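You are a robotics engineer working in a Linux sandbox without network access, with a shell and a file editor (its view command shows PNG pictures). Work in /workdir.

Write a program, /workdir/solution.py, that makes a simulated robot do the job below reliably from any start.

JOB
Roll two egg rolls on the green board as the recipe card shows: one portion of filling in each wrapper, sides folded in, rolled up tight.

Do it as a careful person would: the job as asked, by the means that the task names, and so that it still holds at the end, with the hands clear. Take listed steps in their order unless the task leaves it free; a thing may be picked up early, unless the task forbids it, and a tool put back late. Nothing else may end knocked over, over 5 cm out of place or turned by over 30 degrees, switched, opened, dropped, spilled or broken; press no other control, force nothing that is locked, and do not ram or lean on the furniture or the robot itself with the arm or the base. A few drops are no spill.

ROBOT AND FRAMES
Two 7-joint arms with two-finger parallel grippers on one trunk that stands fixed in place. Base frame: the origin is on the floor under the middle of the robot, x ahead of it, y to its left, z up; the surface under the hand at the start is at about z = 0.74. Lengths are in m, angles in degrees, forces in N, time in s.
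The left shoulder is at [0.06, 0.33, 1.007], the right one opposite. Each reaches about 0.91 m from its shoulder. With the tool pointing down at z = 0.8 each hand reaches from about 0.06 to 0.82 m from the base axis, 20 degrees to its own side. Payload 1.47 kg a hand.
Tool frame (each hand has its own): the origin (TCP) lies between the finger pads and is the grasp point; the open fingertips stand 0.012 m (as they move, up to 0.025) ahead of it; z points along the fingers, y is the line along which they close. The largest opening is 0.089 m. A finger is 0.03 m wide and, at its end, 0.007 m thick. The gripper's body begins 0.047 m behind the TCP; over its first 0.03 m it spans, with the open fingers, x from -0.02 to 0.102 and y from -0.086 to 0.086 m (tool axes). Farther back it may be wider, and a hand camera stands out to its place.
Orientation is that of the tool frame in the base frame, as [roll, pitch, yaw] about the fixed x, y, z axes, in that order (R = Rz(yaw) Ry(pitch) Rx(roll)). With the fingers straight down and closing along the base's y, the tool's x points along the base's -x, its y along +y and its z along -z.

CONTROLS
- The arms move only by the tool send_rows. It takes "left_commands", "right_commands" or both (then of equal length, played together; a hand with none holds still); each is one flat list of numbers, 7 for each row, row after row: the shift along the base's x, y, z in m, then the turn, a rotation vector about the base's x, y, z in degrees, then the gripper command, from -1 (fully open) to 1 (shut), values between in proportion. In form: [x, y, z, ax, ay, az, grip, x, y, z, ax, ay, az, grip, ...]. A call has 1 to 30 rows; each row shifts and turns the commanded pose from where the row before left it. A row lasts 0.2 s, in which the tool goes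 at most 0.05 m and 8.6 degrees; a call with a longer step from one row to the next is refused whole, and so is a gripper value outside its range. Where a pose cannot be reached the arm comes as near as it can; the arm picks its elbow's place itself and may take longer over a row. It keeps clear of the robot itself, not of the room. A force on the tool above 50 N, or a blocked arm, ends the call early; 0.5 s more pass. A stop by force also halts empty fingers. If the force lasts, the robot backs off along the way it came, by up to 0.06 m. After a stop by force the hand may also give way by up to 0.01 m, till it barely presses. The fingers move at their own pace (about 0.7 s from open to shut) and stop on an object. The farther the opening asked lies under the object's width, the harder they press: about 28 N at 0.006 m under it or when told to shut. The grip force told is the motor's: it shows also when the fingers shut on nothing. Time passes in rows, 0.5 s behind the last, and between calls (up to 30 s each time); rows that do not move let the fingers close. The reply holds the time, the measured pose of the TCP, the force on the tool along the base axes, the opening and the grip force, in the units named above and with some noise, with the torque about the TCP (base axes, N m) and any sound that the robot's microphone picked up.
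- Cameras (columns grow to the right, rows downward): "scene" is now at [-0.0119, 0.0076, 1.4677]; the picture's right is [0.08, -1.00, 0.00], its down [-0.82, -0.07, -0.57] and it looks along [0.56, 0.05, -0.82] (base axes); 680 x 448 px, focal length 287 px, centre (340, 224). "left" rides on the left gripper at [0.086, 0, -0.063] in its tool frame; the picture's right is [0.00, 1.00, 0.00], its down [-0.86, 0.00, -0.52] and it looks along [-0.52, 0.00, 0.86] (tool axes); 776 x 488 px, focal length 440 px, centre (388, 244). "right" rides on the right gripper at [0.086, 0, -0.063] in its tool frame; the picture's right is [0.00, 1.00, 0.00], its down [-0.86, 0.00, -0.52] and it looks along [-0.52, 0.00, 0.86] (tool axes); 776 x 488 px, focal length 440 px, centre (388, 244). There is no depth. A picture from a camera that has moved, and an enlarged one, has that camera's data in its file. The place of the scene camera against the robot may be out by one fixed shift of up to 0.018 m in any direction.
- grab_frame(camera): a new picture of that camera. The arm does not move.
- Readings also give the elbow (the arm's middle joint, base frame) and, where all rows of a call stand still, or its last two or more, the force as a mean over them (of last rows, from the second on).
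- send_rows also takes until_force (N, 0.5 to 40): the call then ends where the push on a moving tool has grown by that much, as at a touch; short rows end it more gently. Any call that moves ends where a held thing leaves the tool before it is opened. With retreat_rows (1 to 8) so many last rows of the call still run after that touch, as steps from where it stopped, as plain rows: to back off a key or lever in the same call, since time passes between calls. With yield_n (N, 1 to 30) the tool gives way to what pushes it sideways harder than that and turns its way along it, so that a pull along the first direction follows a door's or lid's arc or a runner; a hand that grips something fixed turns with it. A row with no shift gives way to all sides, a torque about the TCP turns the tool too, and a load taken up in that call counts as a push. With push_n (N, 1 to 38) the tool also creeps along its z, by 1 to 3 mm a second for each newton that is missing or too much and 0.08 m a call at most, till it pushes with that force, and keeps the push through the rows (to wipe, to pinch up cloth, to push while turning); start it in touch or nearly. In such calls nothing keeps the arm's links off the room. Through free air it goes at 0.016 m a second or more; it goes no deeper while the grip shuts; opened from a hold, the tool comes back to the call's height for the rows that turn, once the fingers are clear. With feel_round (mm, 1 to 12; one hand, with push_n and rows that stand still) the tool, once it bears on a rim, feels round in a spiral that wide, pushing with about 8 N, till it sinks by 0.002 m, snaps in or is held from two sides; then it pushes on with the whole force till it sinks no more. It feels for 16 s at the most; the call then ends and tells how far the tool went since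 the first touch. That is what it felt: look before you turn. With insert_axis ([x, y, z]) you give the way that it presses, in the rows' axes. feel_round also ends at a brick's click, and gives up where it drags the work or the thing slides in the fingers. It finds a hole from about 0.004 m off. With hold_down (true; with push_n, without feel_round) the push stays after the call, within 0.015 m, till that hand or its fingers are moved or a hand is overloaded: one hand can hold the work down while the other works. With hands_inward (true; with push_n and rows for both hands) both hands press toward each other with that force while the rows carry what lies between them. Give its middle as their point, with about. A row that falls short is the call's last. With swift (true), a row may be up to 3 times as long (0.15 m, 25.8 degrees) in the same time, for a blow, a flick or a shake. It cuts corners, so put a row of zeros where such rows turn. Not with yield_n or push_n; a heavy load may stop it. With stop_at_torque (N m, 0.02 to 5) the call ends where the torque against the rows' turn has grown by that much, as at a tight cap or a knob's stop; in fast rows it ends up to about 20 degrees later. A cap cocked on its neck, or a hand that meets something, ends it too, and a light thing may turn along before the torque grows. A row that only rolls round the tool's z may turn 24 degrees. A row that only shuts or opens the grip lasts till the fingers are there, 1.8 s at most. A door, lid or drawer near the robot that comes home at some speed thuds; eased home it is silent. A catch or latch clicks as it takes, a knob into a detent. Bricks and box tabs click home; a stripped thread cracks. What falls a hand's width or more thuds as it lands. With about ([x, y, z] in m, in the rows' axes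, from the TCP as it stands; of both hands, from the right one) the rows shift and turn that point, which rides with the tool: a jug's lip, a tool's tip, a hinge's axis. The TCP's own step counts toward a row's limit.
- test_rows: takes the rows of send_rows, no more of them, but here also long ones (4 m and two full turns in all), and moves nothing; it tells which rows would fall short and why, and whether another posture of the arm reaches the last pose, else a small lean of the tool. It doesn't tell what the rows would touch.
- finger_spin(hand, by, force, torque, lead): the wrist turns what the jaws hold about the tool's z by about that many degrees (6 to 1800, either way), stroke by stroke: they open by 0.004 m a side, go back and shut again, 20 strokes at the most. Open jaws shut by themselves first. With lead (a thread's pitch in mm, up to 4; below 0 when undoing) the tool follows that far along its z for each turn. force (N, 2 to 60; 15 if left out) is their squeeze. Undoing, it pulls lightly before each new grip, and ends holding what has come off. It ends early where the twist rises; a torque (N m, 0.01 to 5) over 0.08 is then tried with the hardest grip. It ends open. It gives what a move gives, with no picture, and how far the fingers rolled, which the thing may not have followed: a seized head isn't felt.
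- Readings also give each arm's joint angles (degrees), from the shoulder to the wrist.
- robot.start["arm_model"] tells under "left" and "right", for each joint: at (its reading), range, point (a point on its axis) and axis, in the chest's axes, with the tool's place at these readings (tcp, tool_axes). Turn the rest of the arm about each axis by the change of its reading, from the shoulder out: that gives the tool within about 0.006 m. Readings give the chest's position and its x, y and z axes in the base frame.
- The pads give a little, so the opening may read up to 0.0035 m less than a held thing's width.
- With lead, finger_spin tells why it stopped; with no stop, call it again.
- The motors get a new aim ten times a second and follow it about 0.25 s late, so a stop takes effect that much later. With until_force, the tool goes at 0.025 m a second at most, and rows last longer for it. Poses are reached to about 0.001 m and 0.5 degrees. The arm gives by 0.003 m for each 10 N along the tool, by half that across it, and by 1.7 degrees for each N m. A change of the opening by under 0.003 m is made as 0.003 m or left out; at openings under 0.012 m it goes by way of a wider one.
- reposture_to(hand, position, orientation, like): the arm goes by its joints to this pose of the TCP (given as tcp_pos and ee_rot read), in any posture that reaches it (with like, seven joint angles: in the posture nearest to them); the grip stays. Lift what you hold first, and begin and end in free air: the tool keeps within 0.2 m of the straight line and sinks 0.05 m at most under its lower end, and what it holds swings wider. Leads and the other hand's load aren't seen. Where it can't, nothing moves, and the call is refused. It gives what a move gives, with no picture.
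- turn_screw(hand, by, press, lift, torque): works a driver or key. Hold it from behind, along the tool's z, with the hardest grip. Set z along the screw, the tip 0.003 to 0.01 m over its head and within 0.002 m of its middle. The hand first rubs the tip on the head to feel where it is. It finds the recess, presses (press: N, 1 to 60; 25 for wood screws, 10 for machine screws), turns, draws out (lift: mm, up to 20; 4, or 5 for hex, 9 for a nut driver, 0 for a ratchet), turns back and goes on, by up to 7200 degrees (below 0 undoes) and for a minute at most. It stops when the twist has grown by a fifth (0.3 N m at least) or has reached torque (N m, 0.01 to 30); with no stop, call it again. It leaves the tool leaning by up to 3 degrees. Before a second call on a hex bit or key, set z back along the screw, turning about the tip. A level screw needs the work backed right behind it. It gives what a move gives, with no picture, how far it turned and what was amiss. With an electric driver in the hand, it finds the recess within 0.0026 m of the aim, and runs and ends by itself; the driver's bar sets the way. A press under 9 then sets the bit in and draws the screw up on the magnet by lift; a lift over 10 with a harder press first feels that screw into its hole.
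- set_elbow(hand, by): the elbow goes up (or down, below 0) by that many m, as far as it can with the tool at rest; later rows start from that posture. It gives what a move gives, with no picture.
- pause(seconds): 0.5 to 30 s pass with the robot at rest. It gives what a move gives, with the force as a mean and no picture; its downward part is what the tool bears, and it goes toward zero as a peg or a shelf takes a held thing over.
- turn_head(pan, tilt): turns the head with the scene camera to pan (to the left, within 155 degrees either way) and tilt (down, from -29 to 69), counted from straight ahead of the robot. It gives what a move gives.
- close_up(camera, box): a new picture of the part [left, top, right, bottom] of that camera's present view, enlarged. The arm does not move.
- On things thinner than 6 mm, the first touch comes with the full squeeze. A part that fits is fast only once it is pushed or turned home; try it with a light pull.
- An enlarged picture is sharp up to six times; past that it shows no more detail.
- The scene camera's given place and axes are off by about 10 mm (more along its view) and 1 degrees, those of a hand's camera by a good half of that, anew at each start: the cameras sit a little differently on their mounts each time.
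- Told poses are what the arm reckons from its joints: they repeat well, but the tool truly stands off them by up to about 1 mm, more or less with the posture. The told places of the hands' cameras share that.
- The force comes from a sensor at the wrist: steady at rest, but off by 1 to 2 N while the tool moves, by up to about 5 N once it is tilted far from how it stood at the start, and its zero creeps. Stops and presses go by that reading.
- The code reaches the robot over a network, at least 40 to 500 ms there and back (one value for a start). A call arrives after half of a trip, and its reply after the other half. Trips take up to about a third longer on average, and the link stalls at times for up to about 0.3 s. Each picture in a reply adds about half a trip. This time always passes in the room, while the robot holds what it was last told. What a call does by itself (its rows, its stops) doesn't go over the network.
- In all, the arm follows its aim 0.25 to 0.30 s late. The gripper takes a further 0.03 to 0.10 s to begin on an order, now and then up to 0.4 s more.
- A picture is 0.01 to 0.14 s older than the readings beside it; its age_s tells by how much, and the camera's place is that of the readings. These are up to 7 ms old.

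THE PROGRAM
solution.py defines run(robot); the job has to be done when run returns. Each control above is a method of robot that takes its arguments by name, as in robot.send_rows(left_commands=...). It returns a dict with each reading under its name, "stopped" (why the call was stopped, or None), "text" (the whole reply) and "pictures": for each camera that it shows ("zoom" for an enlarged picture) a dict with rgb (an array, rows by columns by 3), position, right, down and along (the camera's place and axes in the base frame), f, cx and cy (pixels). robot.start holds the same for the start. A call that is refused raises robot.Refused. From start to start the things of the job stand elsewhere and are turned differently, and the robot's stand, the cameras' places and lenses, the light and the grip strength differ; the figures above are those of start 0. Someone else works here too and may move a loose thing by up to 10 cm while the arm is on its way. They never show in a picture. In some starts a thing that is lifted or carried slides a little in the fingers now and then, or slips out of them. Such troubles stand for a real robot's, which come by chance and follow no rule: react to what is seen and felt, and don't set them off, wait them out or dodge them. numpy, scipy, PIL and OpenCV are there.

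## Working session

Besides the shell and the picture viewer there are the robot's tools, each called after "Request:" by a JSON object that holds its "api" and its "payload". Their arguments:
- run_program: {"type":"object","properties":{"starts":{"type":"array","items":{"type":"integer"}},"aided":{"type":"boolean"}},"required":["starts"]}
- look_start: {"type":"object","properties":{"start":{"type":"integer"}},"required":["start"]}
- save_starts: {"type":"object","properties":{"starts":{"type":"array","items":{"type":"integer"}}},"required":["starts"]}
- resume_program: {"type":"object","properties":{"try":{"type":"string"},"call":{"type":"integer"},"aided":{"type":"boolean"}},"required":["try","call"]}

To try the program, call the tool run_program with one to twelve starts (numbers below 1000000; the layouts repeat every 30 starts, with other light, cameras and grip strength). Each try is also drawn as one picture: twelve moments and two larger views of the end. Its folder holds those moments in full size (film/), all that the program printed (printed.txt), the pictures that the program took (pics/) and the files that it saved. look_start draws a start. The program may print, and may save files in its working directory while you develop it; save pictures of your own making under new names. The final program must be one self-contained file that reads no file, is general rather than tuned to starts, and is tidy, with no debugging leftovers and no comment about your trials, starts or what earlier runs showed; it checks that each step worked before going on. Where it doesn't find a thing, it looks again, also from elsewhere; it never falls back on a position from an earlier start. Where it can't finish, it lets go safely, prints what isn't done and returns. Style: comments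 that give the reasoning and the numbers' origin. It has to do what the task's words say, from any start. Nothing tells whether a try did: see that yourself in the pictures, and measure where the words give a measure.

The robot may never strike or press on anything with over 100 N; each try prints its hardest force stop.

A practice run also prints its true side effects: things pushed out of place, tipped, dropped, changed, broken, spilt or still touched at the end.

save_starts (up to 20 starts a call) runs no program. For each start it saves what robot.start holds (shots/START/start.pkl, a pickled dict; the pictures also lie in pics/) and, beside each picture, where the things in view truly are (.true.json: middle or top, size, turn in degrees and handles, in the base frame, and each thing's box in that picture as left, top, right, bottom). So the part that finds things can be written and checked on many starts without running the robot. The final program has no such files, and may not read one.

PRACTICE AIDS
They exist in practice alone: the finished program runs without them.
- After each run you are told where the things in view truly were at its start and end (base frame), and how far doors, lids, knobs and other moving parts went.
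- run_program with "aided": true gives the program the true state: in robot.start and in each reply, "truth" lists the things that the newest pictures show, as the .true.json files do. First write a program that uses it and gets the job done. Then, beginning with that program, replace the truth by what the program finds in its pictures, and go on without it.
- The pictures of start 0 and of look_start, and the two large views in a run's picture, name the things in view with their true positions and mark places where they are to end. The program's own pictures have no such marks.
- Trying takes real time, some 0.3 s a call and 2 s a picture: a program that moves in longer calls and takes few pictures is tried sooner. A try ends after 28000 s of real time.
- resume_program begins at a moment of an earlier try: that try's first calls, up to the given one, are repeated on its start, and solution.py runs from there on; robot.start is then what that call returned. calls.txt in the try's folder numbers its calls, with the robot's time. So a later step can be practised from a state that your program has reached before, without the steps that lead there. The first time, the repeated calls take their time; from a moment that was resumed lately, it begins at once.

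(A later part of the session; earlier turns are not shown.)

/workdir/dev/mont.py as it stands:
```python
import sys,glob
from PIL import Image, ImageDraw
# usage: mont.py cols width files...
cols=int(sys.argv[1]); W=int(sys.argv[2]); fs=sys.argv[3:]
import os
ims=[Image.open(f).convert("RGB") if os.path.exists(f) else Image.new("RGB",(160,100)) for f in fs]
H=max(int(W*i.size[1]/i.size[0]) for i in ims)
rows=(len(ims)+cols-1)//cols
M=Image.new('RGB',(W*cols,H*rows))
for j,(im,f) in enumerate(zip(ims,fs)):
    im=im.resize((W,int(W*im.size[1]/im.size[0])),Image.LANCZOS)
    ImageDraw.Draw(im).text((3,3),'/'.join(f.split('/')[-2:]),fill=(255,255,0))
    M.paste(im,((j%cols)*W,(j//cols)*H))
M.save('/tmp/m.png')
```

```bash
cd /workdir/runs; python3 ../dev/mont.py 4 400 032_start9/R02.jpg 032_start9/R03.jpg 032_start11/R02.jpg 032_start11/R03.jpg 032_start6/R02.jpg 032_start6/L03.jpg 032_start10/L02.jpg 032_start3/L03.jpg 032_start0/L08.jpg 032_start2/R06.jpg 032_start3/R06.jpg 032_start4/L08.jpg 032_start8/L08.jpg 032_start9/L08.jpg 032_start5/R05.jpg 032_start2/L05.jpg; grep -v '^   \.' 032_start7/log.txt | cut -c1-120 | grep -v sheet | head -24
```

```text
calibrated #13 miss 0.0006 z 0.7522 err [-0.0012, 0.0032] mount [-0.0049, -0.0019, 0.0088, 0.0026, 0.0351, -0.1666]
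calibrated #20 miss 0.0006 z 0.7522 err [0.0007, 0.0007] mount [-0.0025, -0.0002, -0.0009, 0.0034, -0.0059, 0.0035]
filling #27 err [-0.0001, 0.0023] yawerr 0.1 tilt 0
grip #30 w 0.0268 g 0.9
placed #39 err [0.0005, 0.0128] yawerr -11.5 tilt 0 off [0.0008, -0.0115] skew 12.3
filling #41 err [-0.0018, -0.0018] yawerr -9.4 tilt 0
grip #44 w 0.0272 g 1.0
placed #52 err [-0.0004, 0.0129] yawerr -11.5 tilt 0 off [0.0016, -0.0133] skew 9.5
filling #54 err [-0.001, -0.0011] yawerr -10.5 tilt 0
grip #57 w 0.0272 g 0.6
placed #65 err [-0.0001, 0.0132] yawerr -11.0 tilt 0 off [0.0013, -0.0142] skew 9.9
filling #67 err [-0.0011, -0.0018] yawerr -9.7 tilt 0
grip #70 w 0.0268 g 1.3
placed #78 err [-0.0003, 0.0126] yawerr -10.9 tilt 0 off [0.0021, -0.0162] skew 9.6
filling #80 err [-0.0016, -0.0014] yawerr -8.9 tilt 0
grip #83 w 0.0265 g 2.6
placed #91 err [-0.0008, 0.0131] yawerr -11.5 tilt 0 off [0.0011, -0.0143] skew 10.4
filling #93 err [-0.0018, -0.0019] yawerr -10.1 tilt 0
grip #96 w 0.0272 g 1.4
placed #104 err [-0.0003, 0.013] yawerr -11.6 tilt 0 off [0.0014, -0.014] skew 9.5
filling #106 err [-0.0013, -0.0014] yawerr -10.3 tilt 0
grip #109 w 0.0268 g 1.9
placed #117 err [-0.0004, 0.0135] yawerr -10.4 tilt 0 off [0.0015, -0.014] skew 8.3
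filling #119 err [-0.0014, -0.0015] yawerr -9.0 tilt 0
```

View /tmp/m.png

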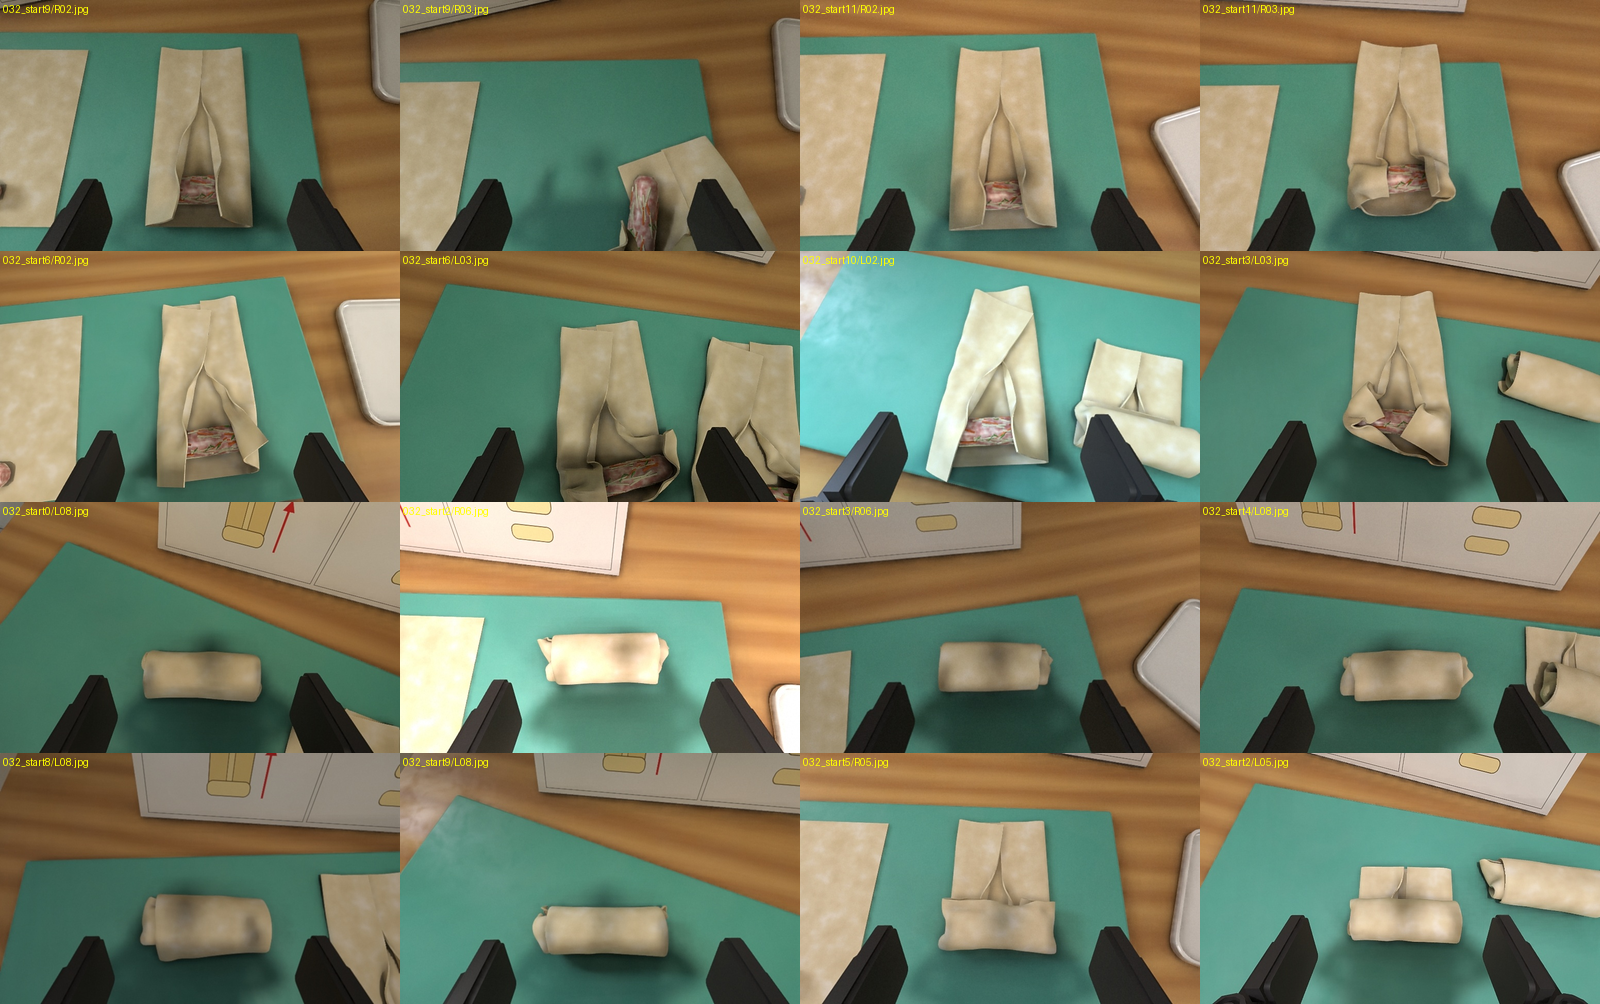

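```bash
cd /workdir; ls runs | tr '\n' ' '; for d in runs/0*; do n=$(ls $d/*.jpg 2>/dev/null | wc -l); [ $n -gt 14 ] && echo $d $n $(ls $d/*.jpg | xargs -n1 basename | head -8 | tr '\n' ' '); done | head -30; ls dev; cat dev/e21.py | head -90
```

```text
002_start0 003_start0 004_start0 005_start0 005_start1 005_start2 006_start0 007_start0 007_start10 007_start12 007_start6 007_start7 007_start8 008_start0 008_start12 008_start6 008_start7 009_start7 010_start7 012_start127 012_start157 012_start37 012_start67 012_start7 012_start97 013_start127 013_start157 013_start187 013_start217 013_start37 013_start67 013_start7 013_start97 014_start127 014_start157 014_start37 014_start67 014_start7 014_start97 015_start127 015_start157 015_start187 015_start217 015_start37 015_start67 015_start7 015_start97 016_start127 016_start157 016_start187 016_start217 016_start247 016_start37 016_start67 016_start7 016_start97 017_start127 017_start157 017_start187 017_start217 017_start247 017_start37 017_start67 017_start7 017_start97 018_start217 019_start217 020_start217 021_start7 022_start127 022_start157 022_start187 022_start217 022_start247 022_start37 022_start67 022_start7 022_start97 023_start127 023_start157 023_start187 023_start217 023_start247 023_start37 023_start67 023_start7 023_start97 024_start127 024_start157 024_start187 024_start217 024_start247 024_start37 024_start67 024_start7 024_start97 025_start7 026_start3 027_start3 028_start3 029_start0 029_start3 029_start7 030_start1 030_start2 030_start7 031_start0 031_start37 031_start7 032_start0 032_start1 032_start10 032_start11 032_start2 032_start3 032_start4 032_start5 032_start6 032_start7 032_start8 032_start9 runs/006_start0 16 left0.jpg left1.jpg left2.jpg left3.jpg left4.jpg left5.jpg left6.jpg left7.jpg
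runs/016_start127 15 c0.jpg f1.jpg f2.jpg g0.jpg g1.jpg g2.jpg g3.jpg g9.jpg
runs/016_start157 15 c0.jpg f1.jpg f2.jpg g0.jpg g1.jpg g2.jpg g3.jpg g9.jpg
runs/016_start187 16 c0.jpg f1.jpg f2.jpg g0.jpg g1.jpg g2.jpg g3.jpg g4.jpg
runs/016_start217 16 c0.jpg f1.jpg f2.jpg g0.jpg g1.jpg g2.jpg g3.jpg g4.jpg
runs/016_start247 15 c0.jpg f1.jpg f2.jpg g0.jpg g1.jpg g2.jpg g3.jpg g9.jpg
runs/016_start37 15 c0.jpg f1.jpg f2.jpg g0.jpg g1.jpg g2.jpg g3.jpg g9.jpg
runs/016_start7 15 c0.jpg f1.jpg f2.jpg g0.jpg g1.jpg g2.jpg g3.jpg g9.jpg
runs/016_start97 16 c0.jpg f1.jpg f2.jpg g0.jpg g1.jpg g2.jpg g3.jpg g4.jpg
runs/017_start127 19 c0.jpg f1.jpg f2.jpg g0.jpg g1.jpg g2.jpg g3.jpg g4.jpg
runs/017_start157 17 c0.jpg f1.jpg f2.jpg g0.jpg g1.jpg g2.jpg g3.jpg g4.jpg
runs/017_start187 19 c0.jpg f1.jpg f2.jpg g0.jpg g1.jpg g2.jpg g3.jpg g4.jpg
runs/017_start217 17 c0.jpg f1.jpg f2.jpg g0.jpg g1.jpg g2.jpg g3.jpg g4.jpg
runs/022_start37 18 c0.jpg g0.jpg g1.jpg g2.jpg g3.jpg g9.jpg h0.jpg h1.jpg
runs/022_start7 18 c0.jpg g0.jpg g1.jpg g2.jpg g3.jpg g9.jpg h0.jpg h1.jpg
runs/022_start97 18 c0.jpg g0.jpg g1.jpg g2.jpg g3.jpg g9.jpg h0.jpg h1.jpg
runs/023_start157 15 c0.jpg g0.jpg g1.jpg g2.jpg g3.jpg g9.jpg h0.jpg h1.jpg
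runs/023_start67 15 c0.jpg g0.jpg g1.jpg g2.jpg g3.jpg g9.jpg h0.jpg h1.jpg
runs/023_start97 15 c0.jpg g0.jpg g1.jpg g2.jpg g3.jpg g9.jpg h0.jpg h1.jpg
runs/032_start0 17 L01.jpg L02.jpg L03.jpg L04.jpg L05.jpg L06.jpg L07.jpg L08.jpg
runs/032_start2 15 L01.jpg L02.jpg L03.jpg L04.jpg L05.jpg L06.jpg L07.jpg L08.jpg
runs/032_start5 19 L01.jpg L02.jpg L03.jpg L04.jpg L05.jpg L06.jpg L07.jpg L08.jpg
e1.py
e10.py
e11.py
e12.py
e13.py
e14.py
e15.py
e16.py
e17.py
e18.py
e19.py
e2.py
e20.py
e21.py
e22.py
e3.py
e4.py
e5.py
e6.py
e7.py
e8.py
e9.py
kin.py
lib.py
mk.sh
mont.py
steps.py
trk.sh
def run(robot):
    b=Bot(robot); u=np.array([1.,0,0]); v=np.array([0,1.,0])
    b.go(left={'p':[0.35,0.45,1.0]},right={'p':[0.35,-0.45,1.0]})
    for h,sg in(('left',1),('right',-1)):
        home=b.last[h+'_joint angles']; log('H',h,home)
        for d in (0.14,0.2,0.26,0.33,0.45,0.55):
          for al in (0.24,0.34,0.44,0.54):
            if np.hypot(d,al+0.076)>0.72: continue
            x=0.06+al; y=sg*(0.33-d); ctr=np.array([x,y,0.752+0.06])
            def J(tag,q):
                e=np.linalg.norm(b.pos(h)-q['p']); a=np.degrees(Rot.from_matrix(b.R(h)@q['R'].T).magnitude())
                log('J',h,al,d,tag,round(e,3),round(a),b.last[h+'_joint angles'])
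            b.mv(h,[{'p':[x,y,0.9],'R':DOWN},{'R':Rz(sg*90)@DOWN},{'R':Rz(sg*179)@DOWN}],tag='turn')
            path=glide_path(ctr,u,v,0,0,0.002,0.068,0.06,phi=10,ds=0.01)
            b.mv(h,path[0]); J('f0',path[0]); b.mv(h,path[1:]); J('f1',path[-1])
            path=glide_path(ctr,u,v,0,0,-FACE,0.08,0.06,ds=0.007)
            b.mv(h,path[0]); J('s0',path[0]); b.mv(h,path[1:17]); J('s1',path[16]); b.mv(h,path[17:]); J('s2',path[-1])
            b.mv(h,[{'p':[x+0.05,y,0.93],'R':Rz(sg*179)@DOWN},{'R':Rz(sg*90)@DOWN},{'R':DOWN}],tag='back')
            try: b.take(robot.reposture_to(hand=h,position=[0.35,sg*0.45,1.0],orientation=[180,0,180],like=home))
            except robot.Refused as e: log('refused',e)
        b.mv(h,{'p':[0.35,0.45*sg,1.0]})xargs: basename: terminated by signal 13
xargs: basename: terminated by signal 13
xargs: basename: terminated by signal 13
xargs: basename: terminated by signal 13
xargs: basename: terminated by signal 13
xargs: basename: terminated by signal 13
xargs: basename: terminated by signal 13
xargs: basename: terminated by signal 13
xargs: basename: terminated by signal 13
xargs: basename: terminated by signal 13
xargs: basename: terminated by signal 13
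xargs: basename: terminated by signal 13
xargs: basename: terminated by signal 13
xargs: basename: terminated by signal 13
xargs: basename: terminated by signal 13
xargs: basename: terminated by signal 13
xargs: basename: terminated by signal 13
xargs: basename: terminated by signal 13
xargs: basename: terminated by signal 13
xargs: basename: terminated by signal 13
xargs: basename: terminated by signal 13
xargs: basename: terminated by signal 13
```

```bash
cd /workdir; for i in 3 4 5 6 7 8 9 10 11 12 13 14 15 16 17 18 19 20; do echo "--- e$i: $(grep -o 'def [a-z_0-9]*' dev/e$i.py | tr '\n' ' ') $(grep -oE "(F|push|push_n)[=:'] ?=?[0-9.]+" dev/e$i.py | sort | uniq | tr '\n' ' ')"; done; grep -n "def glide_path" -A32 dev/*.py | head -50 | cut -d- -f3- ; ls runs/023_start97 runs/022_start7 runs/019_start217 runs/021_start7
```

```text
--- e3: def run  push_n=5 
--- e4: def side def tcp def run  push=4 
--- e5: def run  
--- e6: def run  
--- e7: def run  push_n=12 
--- e8: def run def where  F=8 
--- e9: def run  
--- e10: def run  
--- e11: def run  push_n=12 
--- e12: def run  F=7 push=5 
--- e13: def run  
--- e14: def run  
--- e15: def run  
--- e16: def run  
--- e17: def run  
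--- e18: def run  
--- e19: def run  F=9 
--- e20: def run  
dev/steps.py:329:def glide_path(ctr,u,v,yaw,ur,s0,adv,w,phi=18,zc=0.036,zc1=0.040,r=0.018,nose=0.012,ds=0.0018):
    """s: contact's place along the finger outline, <0 on the tip face, >0 on the side"""
    out=[]; ta=tip_ahead(w)
    def pose(a,s,lam,ph,z):
        R=railR(v,yaw,lam); ph=np.radians(ph)
        c=ctr+u*(ur+a+r*np.sin(ph))+Z*(z+r*(np.cos(ph)-1))
        q=np.array([-0.014-min(s,0),0,ta-max(s,0)])
        return {'p':c-R@q,'R':R}
    n=int(np.ceil(adv/ds)); prev=s0
    for k in range(n+1):
        a=adv*k/n; s=s0+a; z=zc+(zc1-zc)*min(1,a/0.03)
        if prev<0<=s:
            for lam in np.linspace(phi,phi-90,14)[1:-1]: out.append(pose(-s0,0,lam,phi,z))
        ph=phi if s<=0.01 else min(phi,np.degrees(np.arcsin(min(1,(z-nose)/s))))
        out.append(pose(a,s,ph if s<0 else ph-90,ph,z)); prev=s
    return out
def glide(b,h,ctr,u,v,yaw,ur,name,s0,adv,F=6,w=0.055,parts=3,**kw):
    path=glide_path(ctr,u,v,yaw,ur,s0,adv,w,**kw); p0=path[0]['p']
    b.mv(h,[{'p':p0+Z*0.04,'R':path[0]['R'],'w':w},{'p':p0+Z*0.008,'step':0.015}],tag='over')
    b.mv(h,{'p':b.pos(h)-Z*0.03,'n':8},until_force=2.5,tag='touch')
    b.mv(h,{'n':3},push_n=F,insert_axis=[0,0,-1],tag='press'); P=ctr+u*(ur+adv/2)+Z*0.02
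    log('   dz',round(b.pos(h)[2]-p0[2],4))
    side_view(b,P,name+'0',half=0.09); b.tell()
    cuts=np.linspace(0,len(path)-1,parts+1).astype(int)
    for i in range(parts):
        dz=Z*(b.pos(h)[2]-path[cuts[i]]['p'][2])
        b.mv(h,[{'p':q['p']+dz,'R':q['R']} for q in path[cuts[i]+1:cuts[i+1]+1]],push_n=F,insert_axis=[0,0,-1],tag='roll')
        side_view(b,P,name+str(i+1),half=0.09); b.tell()
    b.mv(h,[{'p':b.pos(h)+Z*0.016,'n':8},{'p':b.pos(h)+Z*0.05,'n':3}],tag='up'); side_view(b,P,name+'9',half=0.09); b.tell()

def place_filling(b,f,tp,yaw,h='right'):
    fp=np.array(f['centre'])
    for attempt in range(3):
runs/019_start217:
calls.txt
film
film.png
log.txt
pics
printed.txt
solution.py

runs/021_start7:
calls.txt
film
film.png
log.txt
pics
printed.txt
solution.py

runs/022_start7:
c0.jpg
calls.txt
film
film.png
g0.jpg
g1.jpg
g2.jpg
g3.jpg
g9.jpg
h0.jpg
h1.jpg
h2.jpg
h9.jpg
ht.jpg
i0.jpg
i1.jpg
i2.jpg
i9.jpg
it.jpg
jt.jpg
log.txt
pics
printed.txt
solution.py
t.jpg

runs/023_start97:
c0.jpg
calls.txt
film
film.png
g0.jpg
g1.jpg
g2.jpg
g3.jpg
g9.jpg
h0.jpg
h1.jpg
h2.jpg
h3.jpg
h4.jpg
h9.jpg
ht.jpg
log.txt
pics
printed.txt
solution.py
t.jpg
zt.jpg
```

```bash
cd /workdir/runs; python3 ../dev/mont.py 4 400 022_start7/{g0,g1,g2,g3,g9,h0,h1,h2,h9,i0,i1,i2,i9}.jpg 024_start97/{h1,i1,i2}.jpg; grep -n "def side_view" -A16 ../dev/*.py | cut -d- -f3- | head -30; sed -n 1,40p ../dev/e20.py
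```

```text
../dev/lib.py:113:def side_view(b,P,name,half=0.075):
    if not hasattr(b,'lp'): b.lp=b.snap('left')
    pic=b.lp; c=proj(pic,P); d=(P-np.array(pic['position']))@np.array(pic['along']); r=half*pic['f']/d
    z=b.snap('left',[max(0,c[0]-r),max(0,c[1]-r*0.6),min(776,c[0]+r),min(488,c[1]+r*0.6)])
    z=dict(z); z['rgb']=np.array(z['rgb'])[::-1,::-1]; save(z,name)

WR={0: [[[0.392, 0.15, 0.753], [0.372, -0.064, 0.753], [0.586, -0.084, 0.753], [0.606, 0.13, 0.753]], [[0.416, 0.399, 0.753], [0.396, 0.185, 0.753], [0.61, 0.165, 0.753], [0.63, 0.379, 0.753]]], 1: [[[0.492, 0.165, 0.753], [0.476, -0.05, 0.753], [0.691, -0.065, 0.753], [0.706, 0.149, 0.753]], [[0.51, 0.414, 0.753], [0.494, 0.2, 0.753], [0.709, 0.184, 0.753], [0.724, 0.399, 0.753]]], 2: [[[0.461, 0.197, 0.753], [0.465, -0.018, 0.753], [0.68, -0.014, 0.753], [0.676, 0.201, 0.753]], [[0.456, 0.447, 0.753], [0.46, 0.232, 0.753], [0.675, 0.236, 0.753], [0.671, 0.451, 0.753]]], 3: [[[0.497, 0.173, 0.753], [0.475, -0.041, 0.753], [0.689, -0.063, 0.753], [0.711, 0.151, 0.753]], [[0.522, 0.422, 0.753], [0.5, 0.208, 0.753], [0.714, 0.186, 0.753], [0.736, 0.4, 0.753]]], 4: [[[0.474, 0.074, 0.753], [0.459, -0.141, 0.753], [0.674, -0.155, 0.753], [0.688, 0.059, 0.753]], [[0.49, 0.323, 0.753], [0.476, 0.109, 0.753], [0.69, 0.094, 0.753], [0.705, 0.309, 0.753]]], 5: [[[0.455, 0.21, 0.753], [0.448, -0.005, 0.753], [0.663, -0.011, 0.753], [0.67, 0.203, 0.753]], [[0.462, 0.46, 0.753], [0.456, 0.245, 0.753], [0.671, 0.238, 0.753], [0.677, 0.453, 0.753]]], 6: [[[0.405, 0.146, 0.753], [0.403, -0.069, 0.753], [0.618, -0.071, 0.753], [0.62, 0.144, 0.753]], [[0.407, 0.396, 0.753], [0.405, 0.181, 0.753], [0.62, 0.179, 0.753], [0.622, 0.394, 0.753]]], 7: [[[0.373, 0.098, 0.753], [0.371, -0.117, 0.753], [0.586, -0.12, 0.753],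 [0.588, 0.095, 0.753]], [[0.375, 0.348, 0.753], [0.373, 0.133, 0.753], [0.588, 0.13, 0.753], [0.59, 0.345, 0.753]]], 8: [[[0.393, 0.079, 0.753], [0.418, -0.135, 0.753], [0.632, -0.11, 0.753], [0.607, 0.104, 0.753]], [[0.365, 0.327, 0.753], [0.389, 0.114, 0.753], [0.603, 0.139, 0.753], [0.578, 0.352, 0.753]]], 9: [[[0.389, 0.22, 0.753], [0.358, 0.007, 0.753], [0.57, -0.024, 0.753], [0.602, 0.189, 0.753]], [[0.425, 0.467, 0.753], [0.394, 0.255, 0.753], [0.607, 0.223, 0.753], [0.638, 0.436, 0.753]]], 10: [[[0.28, 0.138, 0.753], [0.263, -0.076, 0.753], [0.477, -0.093, 0.753], [0.494, 0.122, 0.753]], [[0.299, 0.388, 0.753], [0.283, 0.173, 0.753], [0.497, 0.156, 0.753], [0.514, 0.371, 0.753]]], 11: [[[0.424, 0.055, 0.753], [0.447, -0.159, 0.753], [0.661, -0.137, 0.753], [0.638, 0.077, 0.753]], [[0.398, 0.303, 0.753], [0.421, 0.089, 0.753], [0.634, 0.112, 0.753], [0.612, 0.326, 0.753]]], 12: [[[0.314, 0.011, 0.753], [0.312, -0.204, 0.753], [0.527, -0.206, 0.753], [0.529, 0.009, 0.753]], [[0.317, 0.261, 0.753], [0.315, 0.046, 0.753], [0.53, 0.044, 0.753], [0.532, 0.259, 0.753]]], 13: [[[0.296, 0.139, 0.753], [0.332, -0.072, 0.753], [0.544, -0.036, 0.753], [0.507, 0.176, 0.753]], [[0.253, 0.386, 0.753], [0.29, 0.174, 0.753], [0.501, 0.211, 0.753], [0.465, 0.422, 0.753]]], 14: [[[0.324, 0.19, 0.753], [0.338, -0.024, 0.753], [0.552, -0.011, 0.753], [0.539, 0.204, 0.753]], [[0.308, 0.44, 0.753], [0.322, 0.225, 0.753], [0.536, 0.239, 0.753], [0.523, 0.453, 0.753]]]}
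def which2(b):
    b.snap('scene')
    c=np.array(b.things('green')[0]['centre'][:2])
    return min(WR,key=lambda k:np.linalg.norm(np.array(WR[k]).reshape(-1,3).mean(0)[:2]-c))
def observer(b,ctr,u,v,yaw,du=0.0):
    R=Rv(u,-45)@Rz(yaw-90)@DOWN
    p=ctr+v*0.22+u*du
    b.mv('left',[{'p':p+Z*0.22,'w':WMAX}],tag='obs')
    b.take(b.r.reposture_to(hand='left',position=[float(x) for x in p+Z*0.2],orientation=[float(x) for x in Rot.from_matrix(R).as_euler('xyz',degrees=True)])); b.n+=1
    b.mv('left',[{'p':p+Z*0.055,'R':R}],tag='obs')
def run(robot):
    b=Bot(robot); u=np.array([1.,0,0]); v=np.array([0,1.,0])
    b.go(left={'p':[0.35,0.45,1.0]},right={'p':[0.35,-0.45,1.0]})
    for h,sg in(('left',1),('right',-1)):
        for x,y in((0.45,0.0),(0.52,0.3),(0.4,0.2),(0.3,0.18),(0.3,0.0),(0.3,-0.1)):
            y*=sg
            b.mv(h,[{'p':[x+0.06,y,0.88],'R':DOWN},{'R':Rz(sg*90)@DOWN},{'R':Rz(sg*179)@DOWN}],tag='turn')
            log('J',h,x,y,0,b.last[h+'_joint angles'])
            for lam in(-45,-72,-82):
                r=b.mv(h,{'p':[x,y,0.87],'R':railR(v,0,lam)},tag='rail'); log('J',h,x,y,lam,r[h+'_joint angles'])
            r=b.mv(h,{'p':[x+0.13,y,0.87]},tag='rail'); log('J',h,x+0.13,y,lam,r[h+'_joint angles'])
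            b.mv(h,[{'p':[x+0.1,y,0.88],'R':Rz(sg*179)@DOWN},{'R':Rz(sg*90)@DOWN},{'R':DOWN}],tag='back')
        b.mv(h,{'p':[0.35,0.45*sg,1.0]})
```

View /tmp/m.png

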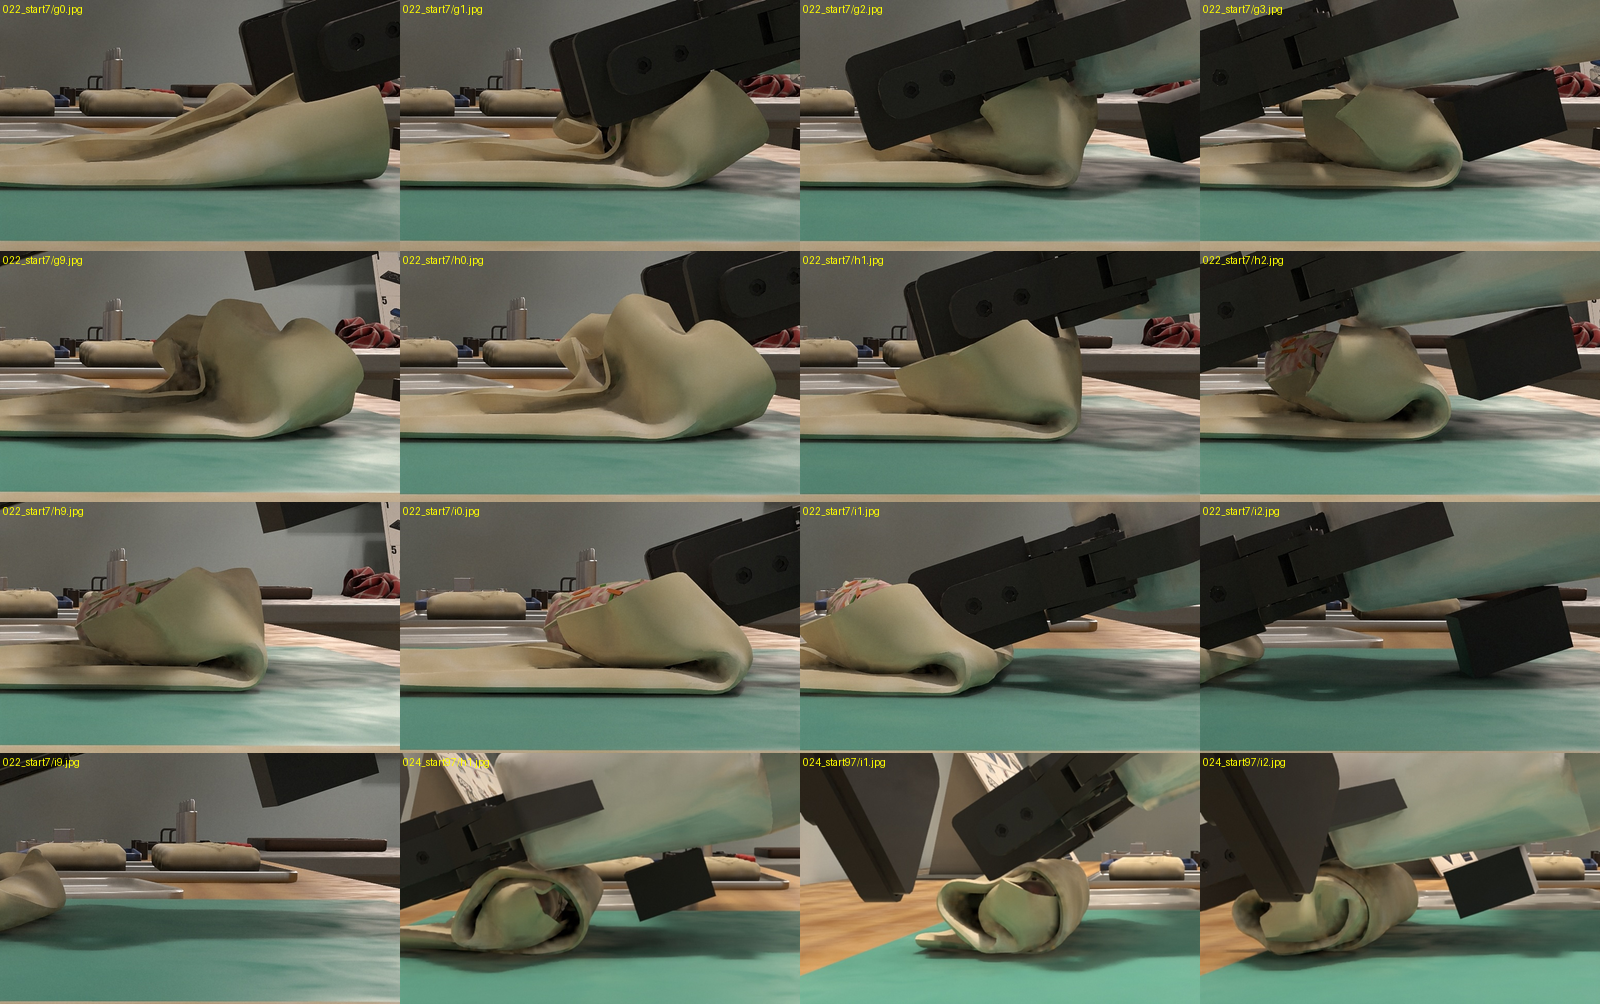

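```bash
cd /workdir/runs; f(){ grep -v '^   \.' 032_start$1/log.txt | sed -n "/^packet.* $2 /,/^packet.* $3 /p" | grep '^stroke' | cut -d' ' -f2- ; echo; }; f 9 L05 L06; f 4 L05 L06; f 8 L05 L06; f 5 R04 R05; f 3 R05 R06; f 0 L05 L06; grep -E "^(stroke|STROKE)" 032_start11/log.txt | head -12; grep -B3 -A3 blocked 032_start6/log.txt | cut -c1-170;  grep -B3 blocked 032_start8/log.txt | cut -c1-170
```

```text
#293 tcp 0.013 z 0.0530 F 1.2 0.4 6.0 contact 0.032 (0.020) side 0.008 | core 0.024 z 0.016 tilt 29 skew -1 far 0.093
#295 tcp 0.037 z 0.0491 F 0.1 -0.1 7.3 contact 0.042 (0.005) side 0.002 | core 0.036 z 0.016 tilt 7 skew -1 far 0.092
#297 tcp 0.061 z 0.0456 F -1.6 -0.1 7.8 contact 0.048 (-0.013) side 0.005 | core 0.046 z 0.017 tilt 36 skew -2 far 0.094
#299 tcp 0.087 z 0.0386 F -0.4 -0.4 2.9 contact 0.035 (-0.052) side 0.001 | core 0.041 z 0.016 tilt 2 skew -3 far 0.096
#301 tcp 0.111 z 0.0400 F -3.4 -0.3 8.7 contact 0.055 (-0.056) side -0.003 | core 0.052 z 0.017 tilt 29 skew -4 far 0.096
#303 tcp 0.136 z 0.0389 F -3.3 -0.5 7.2 contact 0.066 (-0.070) side -0.004 | core 0.066 z 0.017 tilt 25 skew -4 far 0.110
#305 tcp 0.161 z 0.0393 F -3.0 -0.4 6.1 contact 0.094 (-0.067) side -0.004 | core 0.092 z 0.017 tilt 25 skew -4 far 0.135

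#334 tcp 0.015 z 0.0526 F 1.7 1.4 7.8 contact 0.030 (0.015) side 0.011 | core 0.025 z 0.017 tilt 12 skew 2 far 0.090
#336 tcp 0.039 z 0.0482 F -0.2 1.1 9.2 contact 0.045 (0.006) side 0.012 | core 0.038 z 0.017 tilt 25 skew 0 far 0.090
#338 tcp 0.062 z 0.0455 F -3.4 0.7 9.9 contact 0.046 (-0.016) side 0.015 | core 0.045 z 0.019 tilt 45 skew 0 far 0.091
#340 tcp 0.088 z 0.0409 F -0.3 -0.3 0.4 contact 0.060 (-0.027) side 0.004 | core 0.039 z 0.018 tilt 2 skew -1 far 0.092
#342 tcp 0.112 z 0.0385 F -4.0 0.8 12.1 contact 0.048 (-0.064) side 0.008 | core 0.049 z 0.018 tilt 29 skew -2 far 0.093
#344 tcp 0.136 z 0.0384 F -4.5 -0.5 10.5 contact 0.066 (-0.070) side 0.006 | core 0.068 z 0.018 tilt 30 skew -2 far 0.111
#346 tcp 0.161 z 0.0383 F -4.3 -0.6 10.2 contact 0.090 (-0.071) side 0.007 | core 0.093 z 0.018 tilt 30 skew -2 far 0.137

#256 tcp 0.013 z 0.0526 F 1.3 -0.3 5.7 contact 0.029 (0.016) side -0.000 | core 0.024 z 0.017 tilt 4 skew -3 far 0.091
#258 tcp 0.037 z 0.0488 F -0.8 0.1 7.1 contact 0.043 (0.006) side 0.006 | core 0.036 z 0.018 tilt 30 skew -4 far 0.091
#260 tcp 0.062 z 0.0472 F -2.4 -0.9 6.6 contact 0.043 (-0.018) side 0.003 | core 0.046 z 0.019 tilt 54 skew -2 far 0.093
#262 tcp 0.088 z 0.0379 F -2.5 -0.1 9.8 contact 0.039 (-0.049) side 0.003 | core 0.042 z 0.017 tilt 14 skew -5 far 0.093
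#264 tcp 0.112 z 0.0389 F -3.0 -0.2 7.8 contact 0.049 (-0.064) side -0.007 | core 0.049 z 0.018 tilt 29 skew -5 far 0.095
#266 tcp 0.138 z 0.0385 F -3.8 -0.5 8.7 contact 0.072 (-0.066) side -0.007 | core 0.072 z 0.018 tilt 31 skew -4 far 0.117
#268 tcp 0.164 z 0.0385 F -3.2 -0.3 8.0 contact 0.095 (-0.068) side -0.008 | core 0.099 z 0.018 tilt 30 skew -4 far 0.143

#161 tcp 0.022 z 0.0503 F 1.3 0.2 7.9 contact 0.037 (0.015) side 0.006 | core 0.020 z 0.017 tilt 173 skew -3 far 0.152
#163 tcp 0.043 z 0.0440 F -0.5 -0.1 9.0 contact 0.038 (-0.005) side 0.014 | core 0.031 z 0.018 tilt 139 skew -2 far 0.152
#165 tcp 0.066 z 0.0411 F -0.4 -1.3 10.8 contact 0.048 (-0.018) side 0.006 | core 0.044 z 0.019 tilt 103 skew -2 far 0.152
#167 tcp 0.088 z 0.0317 F -0.7 -0.3 0.2 contact 0.094 (0.006) side 0.000 | core 0.026 z 0.018 tilt 178 skew -0 far 0.151
#169 tcp 0.112 z 0.0275 F -4.1 -2.1 13.6 contact 0.032 (-0.080) side -0.001 | core 0.037 z 0.017 tilt 146 skew 1 far 0.152
#171 tcp 0.136 z 0.0312 F -5.2 0.6 11.9 contact 0.053 (-0.082) side -0.004 | core 0.061 z 0.017 tilt 147 skew 2 far 0.176
#173 tcp 0.160 z 0.0350 F -5.3 0.2 12.1 contact 0.073 (-0.087) side -0.006 | core 0.087 z 0.017 tilt 149 skew 2 far 0.202

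#224 tcp 0.013 z 0.0512 F 0.3 -1.2 6.0 contact 0.030 (0.017) side -0.001 | core 0.024 z 0.016 tilt 6 skew 1 far 0.083
#226 tcp 0.034 z 0.0492 F -1.6 -1.2 7.4 contact 0.040 (0.006) side -0.007 | core 0.034 z 0.017 tilt 36 skew 2 far 0.083
#228 tcp 0.056 z 0.0490 F -2.2 -0.3 8.5 contact 0.046 (-0.010) side -0.009 | core 0.044 z 0.020 tilt 62 skew 1 far 0.083
#230 tcp 0.079 z 0.0495 F -1.5 -0.3 7.1 contact 0.057 (-0.021) side -0.001 | core 0.055 z 0.022 tilt 85 skew 4 far 0.085
#232 tcp 0.103 z 0.0473 F 0.6 0.9 6.6 contact 0.073 (-0.030) side 0.011 | core 0.068 z 0.022 tilt 115 skew 5 far 0.085
#234 tcp 0.124 z 0.0422 F -0.0 1.3 6.0 contact 0.076 (-0.048) side 0.014 | core 0.080 z 0.020 tilt 142 skew 2 far 0.085
#236 tcp 0.148 z 0.0403 F 0.7 1.8 5.9 contact 0.097 (-0.051) side 0.007 | core 0.093 z 0.017 tilt 172 skew -1 far 0.085

#382 tcp 0.014 z 0.0507 F 1.2 0.3 8.5 contact 0.033 (0.019) side 0.001 | core 0.025 z 0.016 tilt 15 skew -0 far 0.085
#384 tcp 0.035 z 0.0479 F -2.3 0.6 10.5 contact 0.040 (0.005) side -0.006 | core 0.035 z 0.017 tilt 14 skew -0 far 0.085
#386 tcp 0.056 z 0.0456 F -3.3 1.0 10.6 contact 0.041 (-0.016) side -0.002 | core 0.041 z 0.018 tilt 28 skew -0 far 0.085
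#388 tcp 0.078 z 0.0436 F -3.1 -1.3 8.6 contact 0.058 (-0.020) side -0.032 | core 0.051 z 0.019 tilt 29 skew 11 far 0.092
#390 tcp 0.099 z 0.0432 F -4.2 -0.0 9.7 contact 0.079 (-0.021) side -0.027 | core 0.070 z 0.020 tilt 31 skew 11 far 0.110
#392 tcp 0.122 z 0.0431 F -4.2 -0.1 11.1 contact 0.094 (-0.028) side -0.024 | core 0.093 z 0.019 tilt 30 skew 12 far 0.132
#394 tcp 0.144 z 0.0431 F -4.6 -0.2 10.2 contact 0.122 (-0.022) side -0.027 | core 0.115 z 0.019 tilt 31 skew 12 far 0.153

STROKE flip 0.031
stroke #136 tcp 0.015 z 0.0434 F -0.8 0.7 6.3 contact 0.026 (0.011) side 0.005 | core 0.030 z 0.013 tilt 1 skew 0 far 0.209
stroke #138 tcp 0.038 z 0.0434 F -1.3 0.9 7.8 contact 0.044 (0.006) side 0.007 | core 0.042 z 0.014 tilt 40 skew -1 far 0.210
stroke #140 tcp 0.059 z 0.0400 F -0.3 -0.2 0.4 contact 0.060 (0.002) side -0.010 | core 0.042 z 0.014 tilt 32 skew -1 far 0.211
stroke #142 tcp 0.081 z 0.0356 F -2.3 -0.4 4.7 contact -0.008 (-0.089) side 0.012 | core 0.048 z 0.015 tilt 51 skew -1 far 0.211
stroke #144 tcp 0.104 z 0.0361 F -3.3 0.1 7.7 contact 0.055 (-0.048) side 0.004 | core 0.065 z 0.016 tilt 63 skew -1 far 0.224
stroke #146 tcp 0.126 z 0.0363 F -2.9 -0.4 6.9 contact 0.080 (-0.046) side 0.001 | core 0.088 z 0.016 tilt 63 skew -1 far 0.247
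stroke #148 tcp 0.149 z 0.0362 F -3.2 -0.1 7.0 contact 0.100 (-0.049) side 0.005 | core 0.111 z 0.016 tilt 63 skew -1 far 0.269
STROKE flip -0.001
stroke #159 tcp -0.017 z 0.0254 F 0.0 0.0 0.1 contact -0.039 (-0.022) side -0.006 | core 0.033 z 0.013 tilt 1 skew -2 far 0.207
stroke #161 tcp 0.002 z 0.0226 F -6.0 -0.3 6.4 contact -0.102 (-0.104) side -0.003 | core 0.044 z 0.013 tilt 1 skew 0 far 0.217
stroke #163 tcp 0.023 z 0.0221 F -7.0 -0.4 7.8 contact -0.082 (-0.105) side -0.002 | core 0.063 z 0.013 tilt 1 skew 1 far 0.237
stroke #126 tcp 0.024 z 0.0438 F -1.0 -0.4 9.3 contact 0.040 (0.016) side -0.019 | core 0.036 z 0.013 tilt 2 skew 4 far 0.209
   .127 t=261.9 r n=11 P p=[0.4484, 0.0388, 0.7956] F=[-1.4, -0.1, 12.3] w=0.0653 g=0.8  
stroke #128 tcp 0.045 z 0.0433 F -1.8 0.0 10.6 contact 0.051 (0.005) side -0.021 | core 0.047 z 0.014 tilt 37 skew 4 far 0.209
   .129 t=264.2 r n=11 P p=[0.4564, 0.0372, 0.795] F=[0.3, -0.3, 1.8] w=0.0653 g=0.3 stopped in row 6 (right hand): the arm was blocked (arm near 
== L left
   .130 t=265.9 r n=4 - p=[0.4565, 0.0374, 0.9104] F=[0.3, -0.2, 1.4] w=0.0653 g=0.0  
   .131 t=267.4 r n=3 - p=[0.3598, -0.0005, 0.9101] F=[0.1, -0.5, 1.7] w=0.0653 g=0.1  
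--
   .215 t=413.1 l n=11 U p=[0.4299, 0.1686, 0.801] F=[-1.3, 0.5, 1.5] w=0.0547 g=0.4 stopped in row 9 (left hand): the force on the tool changed  
   .216 t=414.5 l n=3 P p=[0.4297, 0.1689, 0.8003] F=[-2.3, 0.1, 7.4] w=0.0547 g=1.4  
stroke #217 tcp -0.002 z 0.0480 F -1.2 -0.0 7.0 contact 0.008 (0.010) side 0.019 | core 0.013 z 0.014 tilt 37 skew 14 far 0.183
   .218 t=417.0 l n=7 P p=[0.4426, 0.1709, 0.7969] F=[-1.3, 0.3, 1.4] w=0.0547 g=0.0 stopped in row 7 (left hand): the arm was blocked (hand on s 
   .219 t=418.9 l n=4 - p=[0.4431, 0.1718, 0.9091] F=[-1.0, 0.6, 0.3] w=0.0544 g=0.0  
   .220 t=420.9 l n=6 - p=[0.3591, -0.0014, 0.9102] F=[-1.3, 0.4, 0.3] w=0.0544 g=0.1  
   .221 t=423.7 l n=10 - p=[0.3605, -0.0002, 0.911] F=[0.3, -0.2, 0.0] w=0.0544 g=0.1  
stroke #130 tcp 0.020 z 0.0436 F -0.2 0.1 6.3 contact 0.040 (0.020) side 0.003 | core 0.034 z 0.013 tilt 1 skew 2 far 0.211
   .131 t=243.7 l n=7 P p=[0.4517, -0.0273, 0.7951] F=[-1.4, 1.1, 9.1] w=0.0655 g=0.8  
stroke #132 tcp 0.043 z 0.0431 F -1.7 1.1 9.0 contact 0.050 (0.007) side 0.007 | core 0.046 z 0.014 tilt 38 skew 2 far 0.212
   .133 t=245.2 l n=7 P p=[0.4566, -0.0267, 0.7946] F=[0.0, 0.4, 0.3] w=0.0652 g=0.1 stopped in row 4 (left hand): the arm was blocked (arm near  
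```

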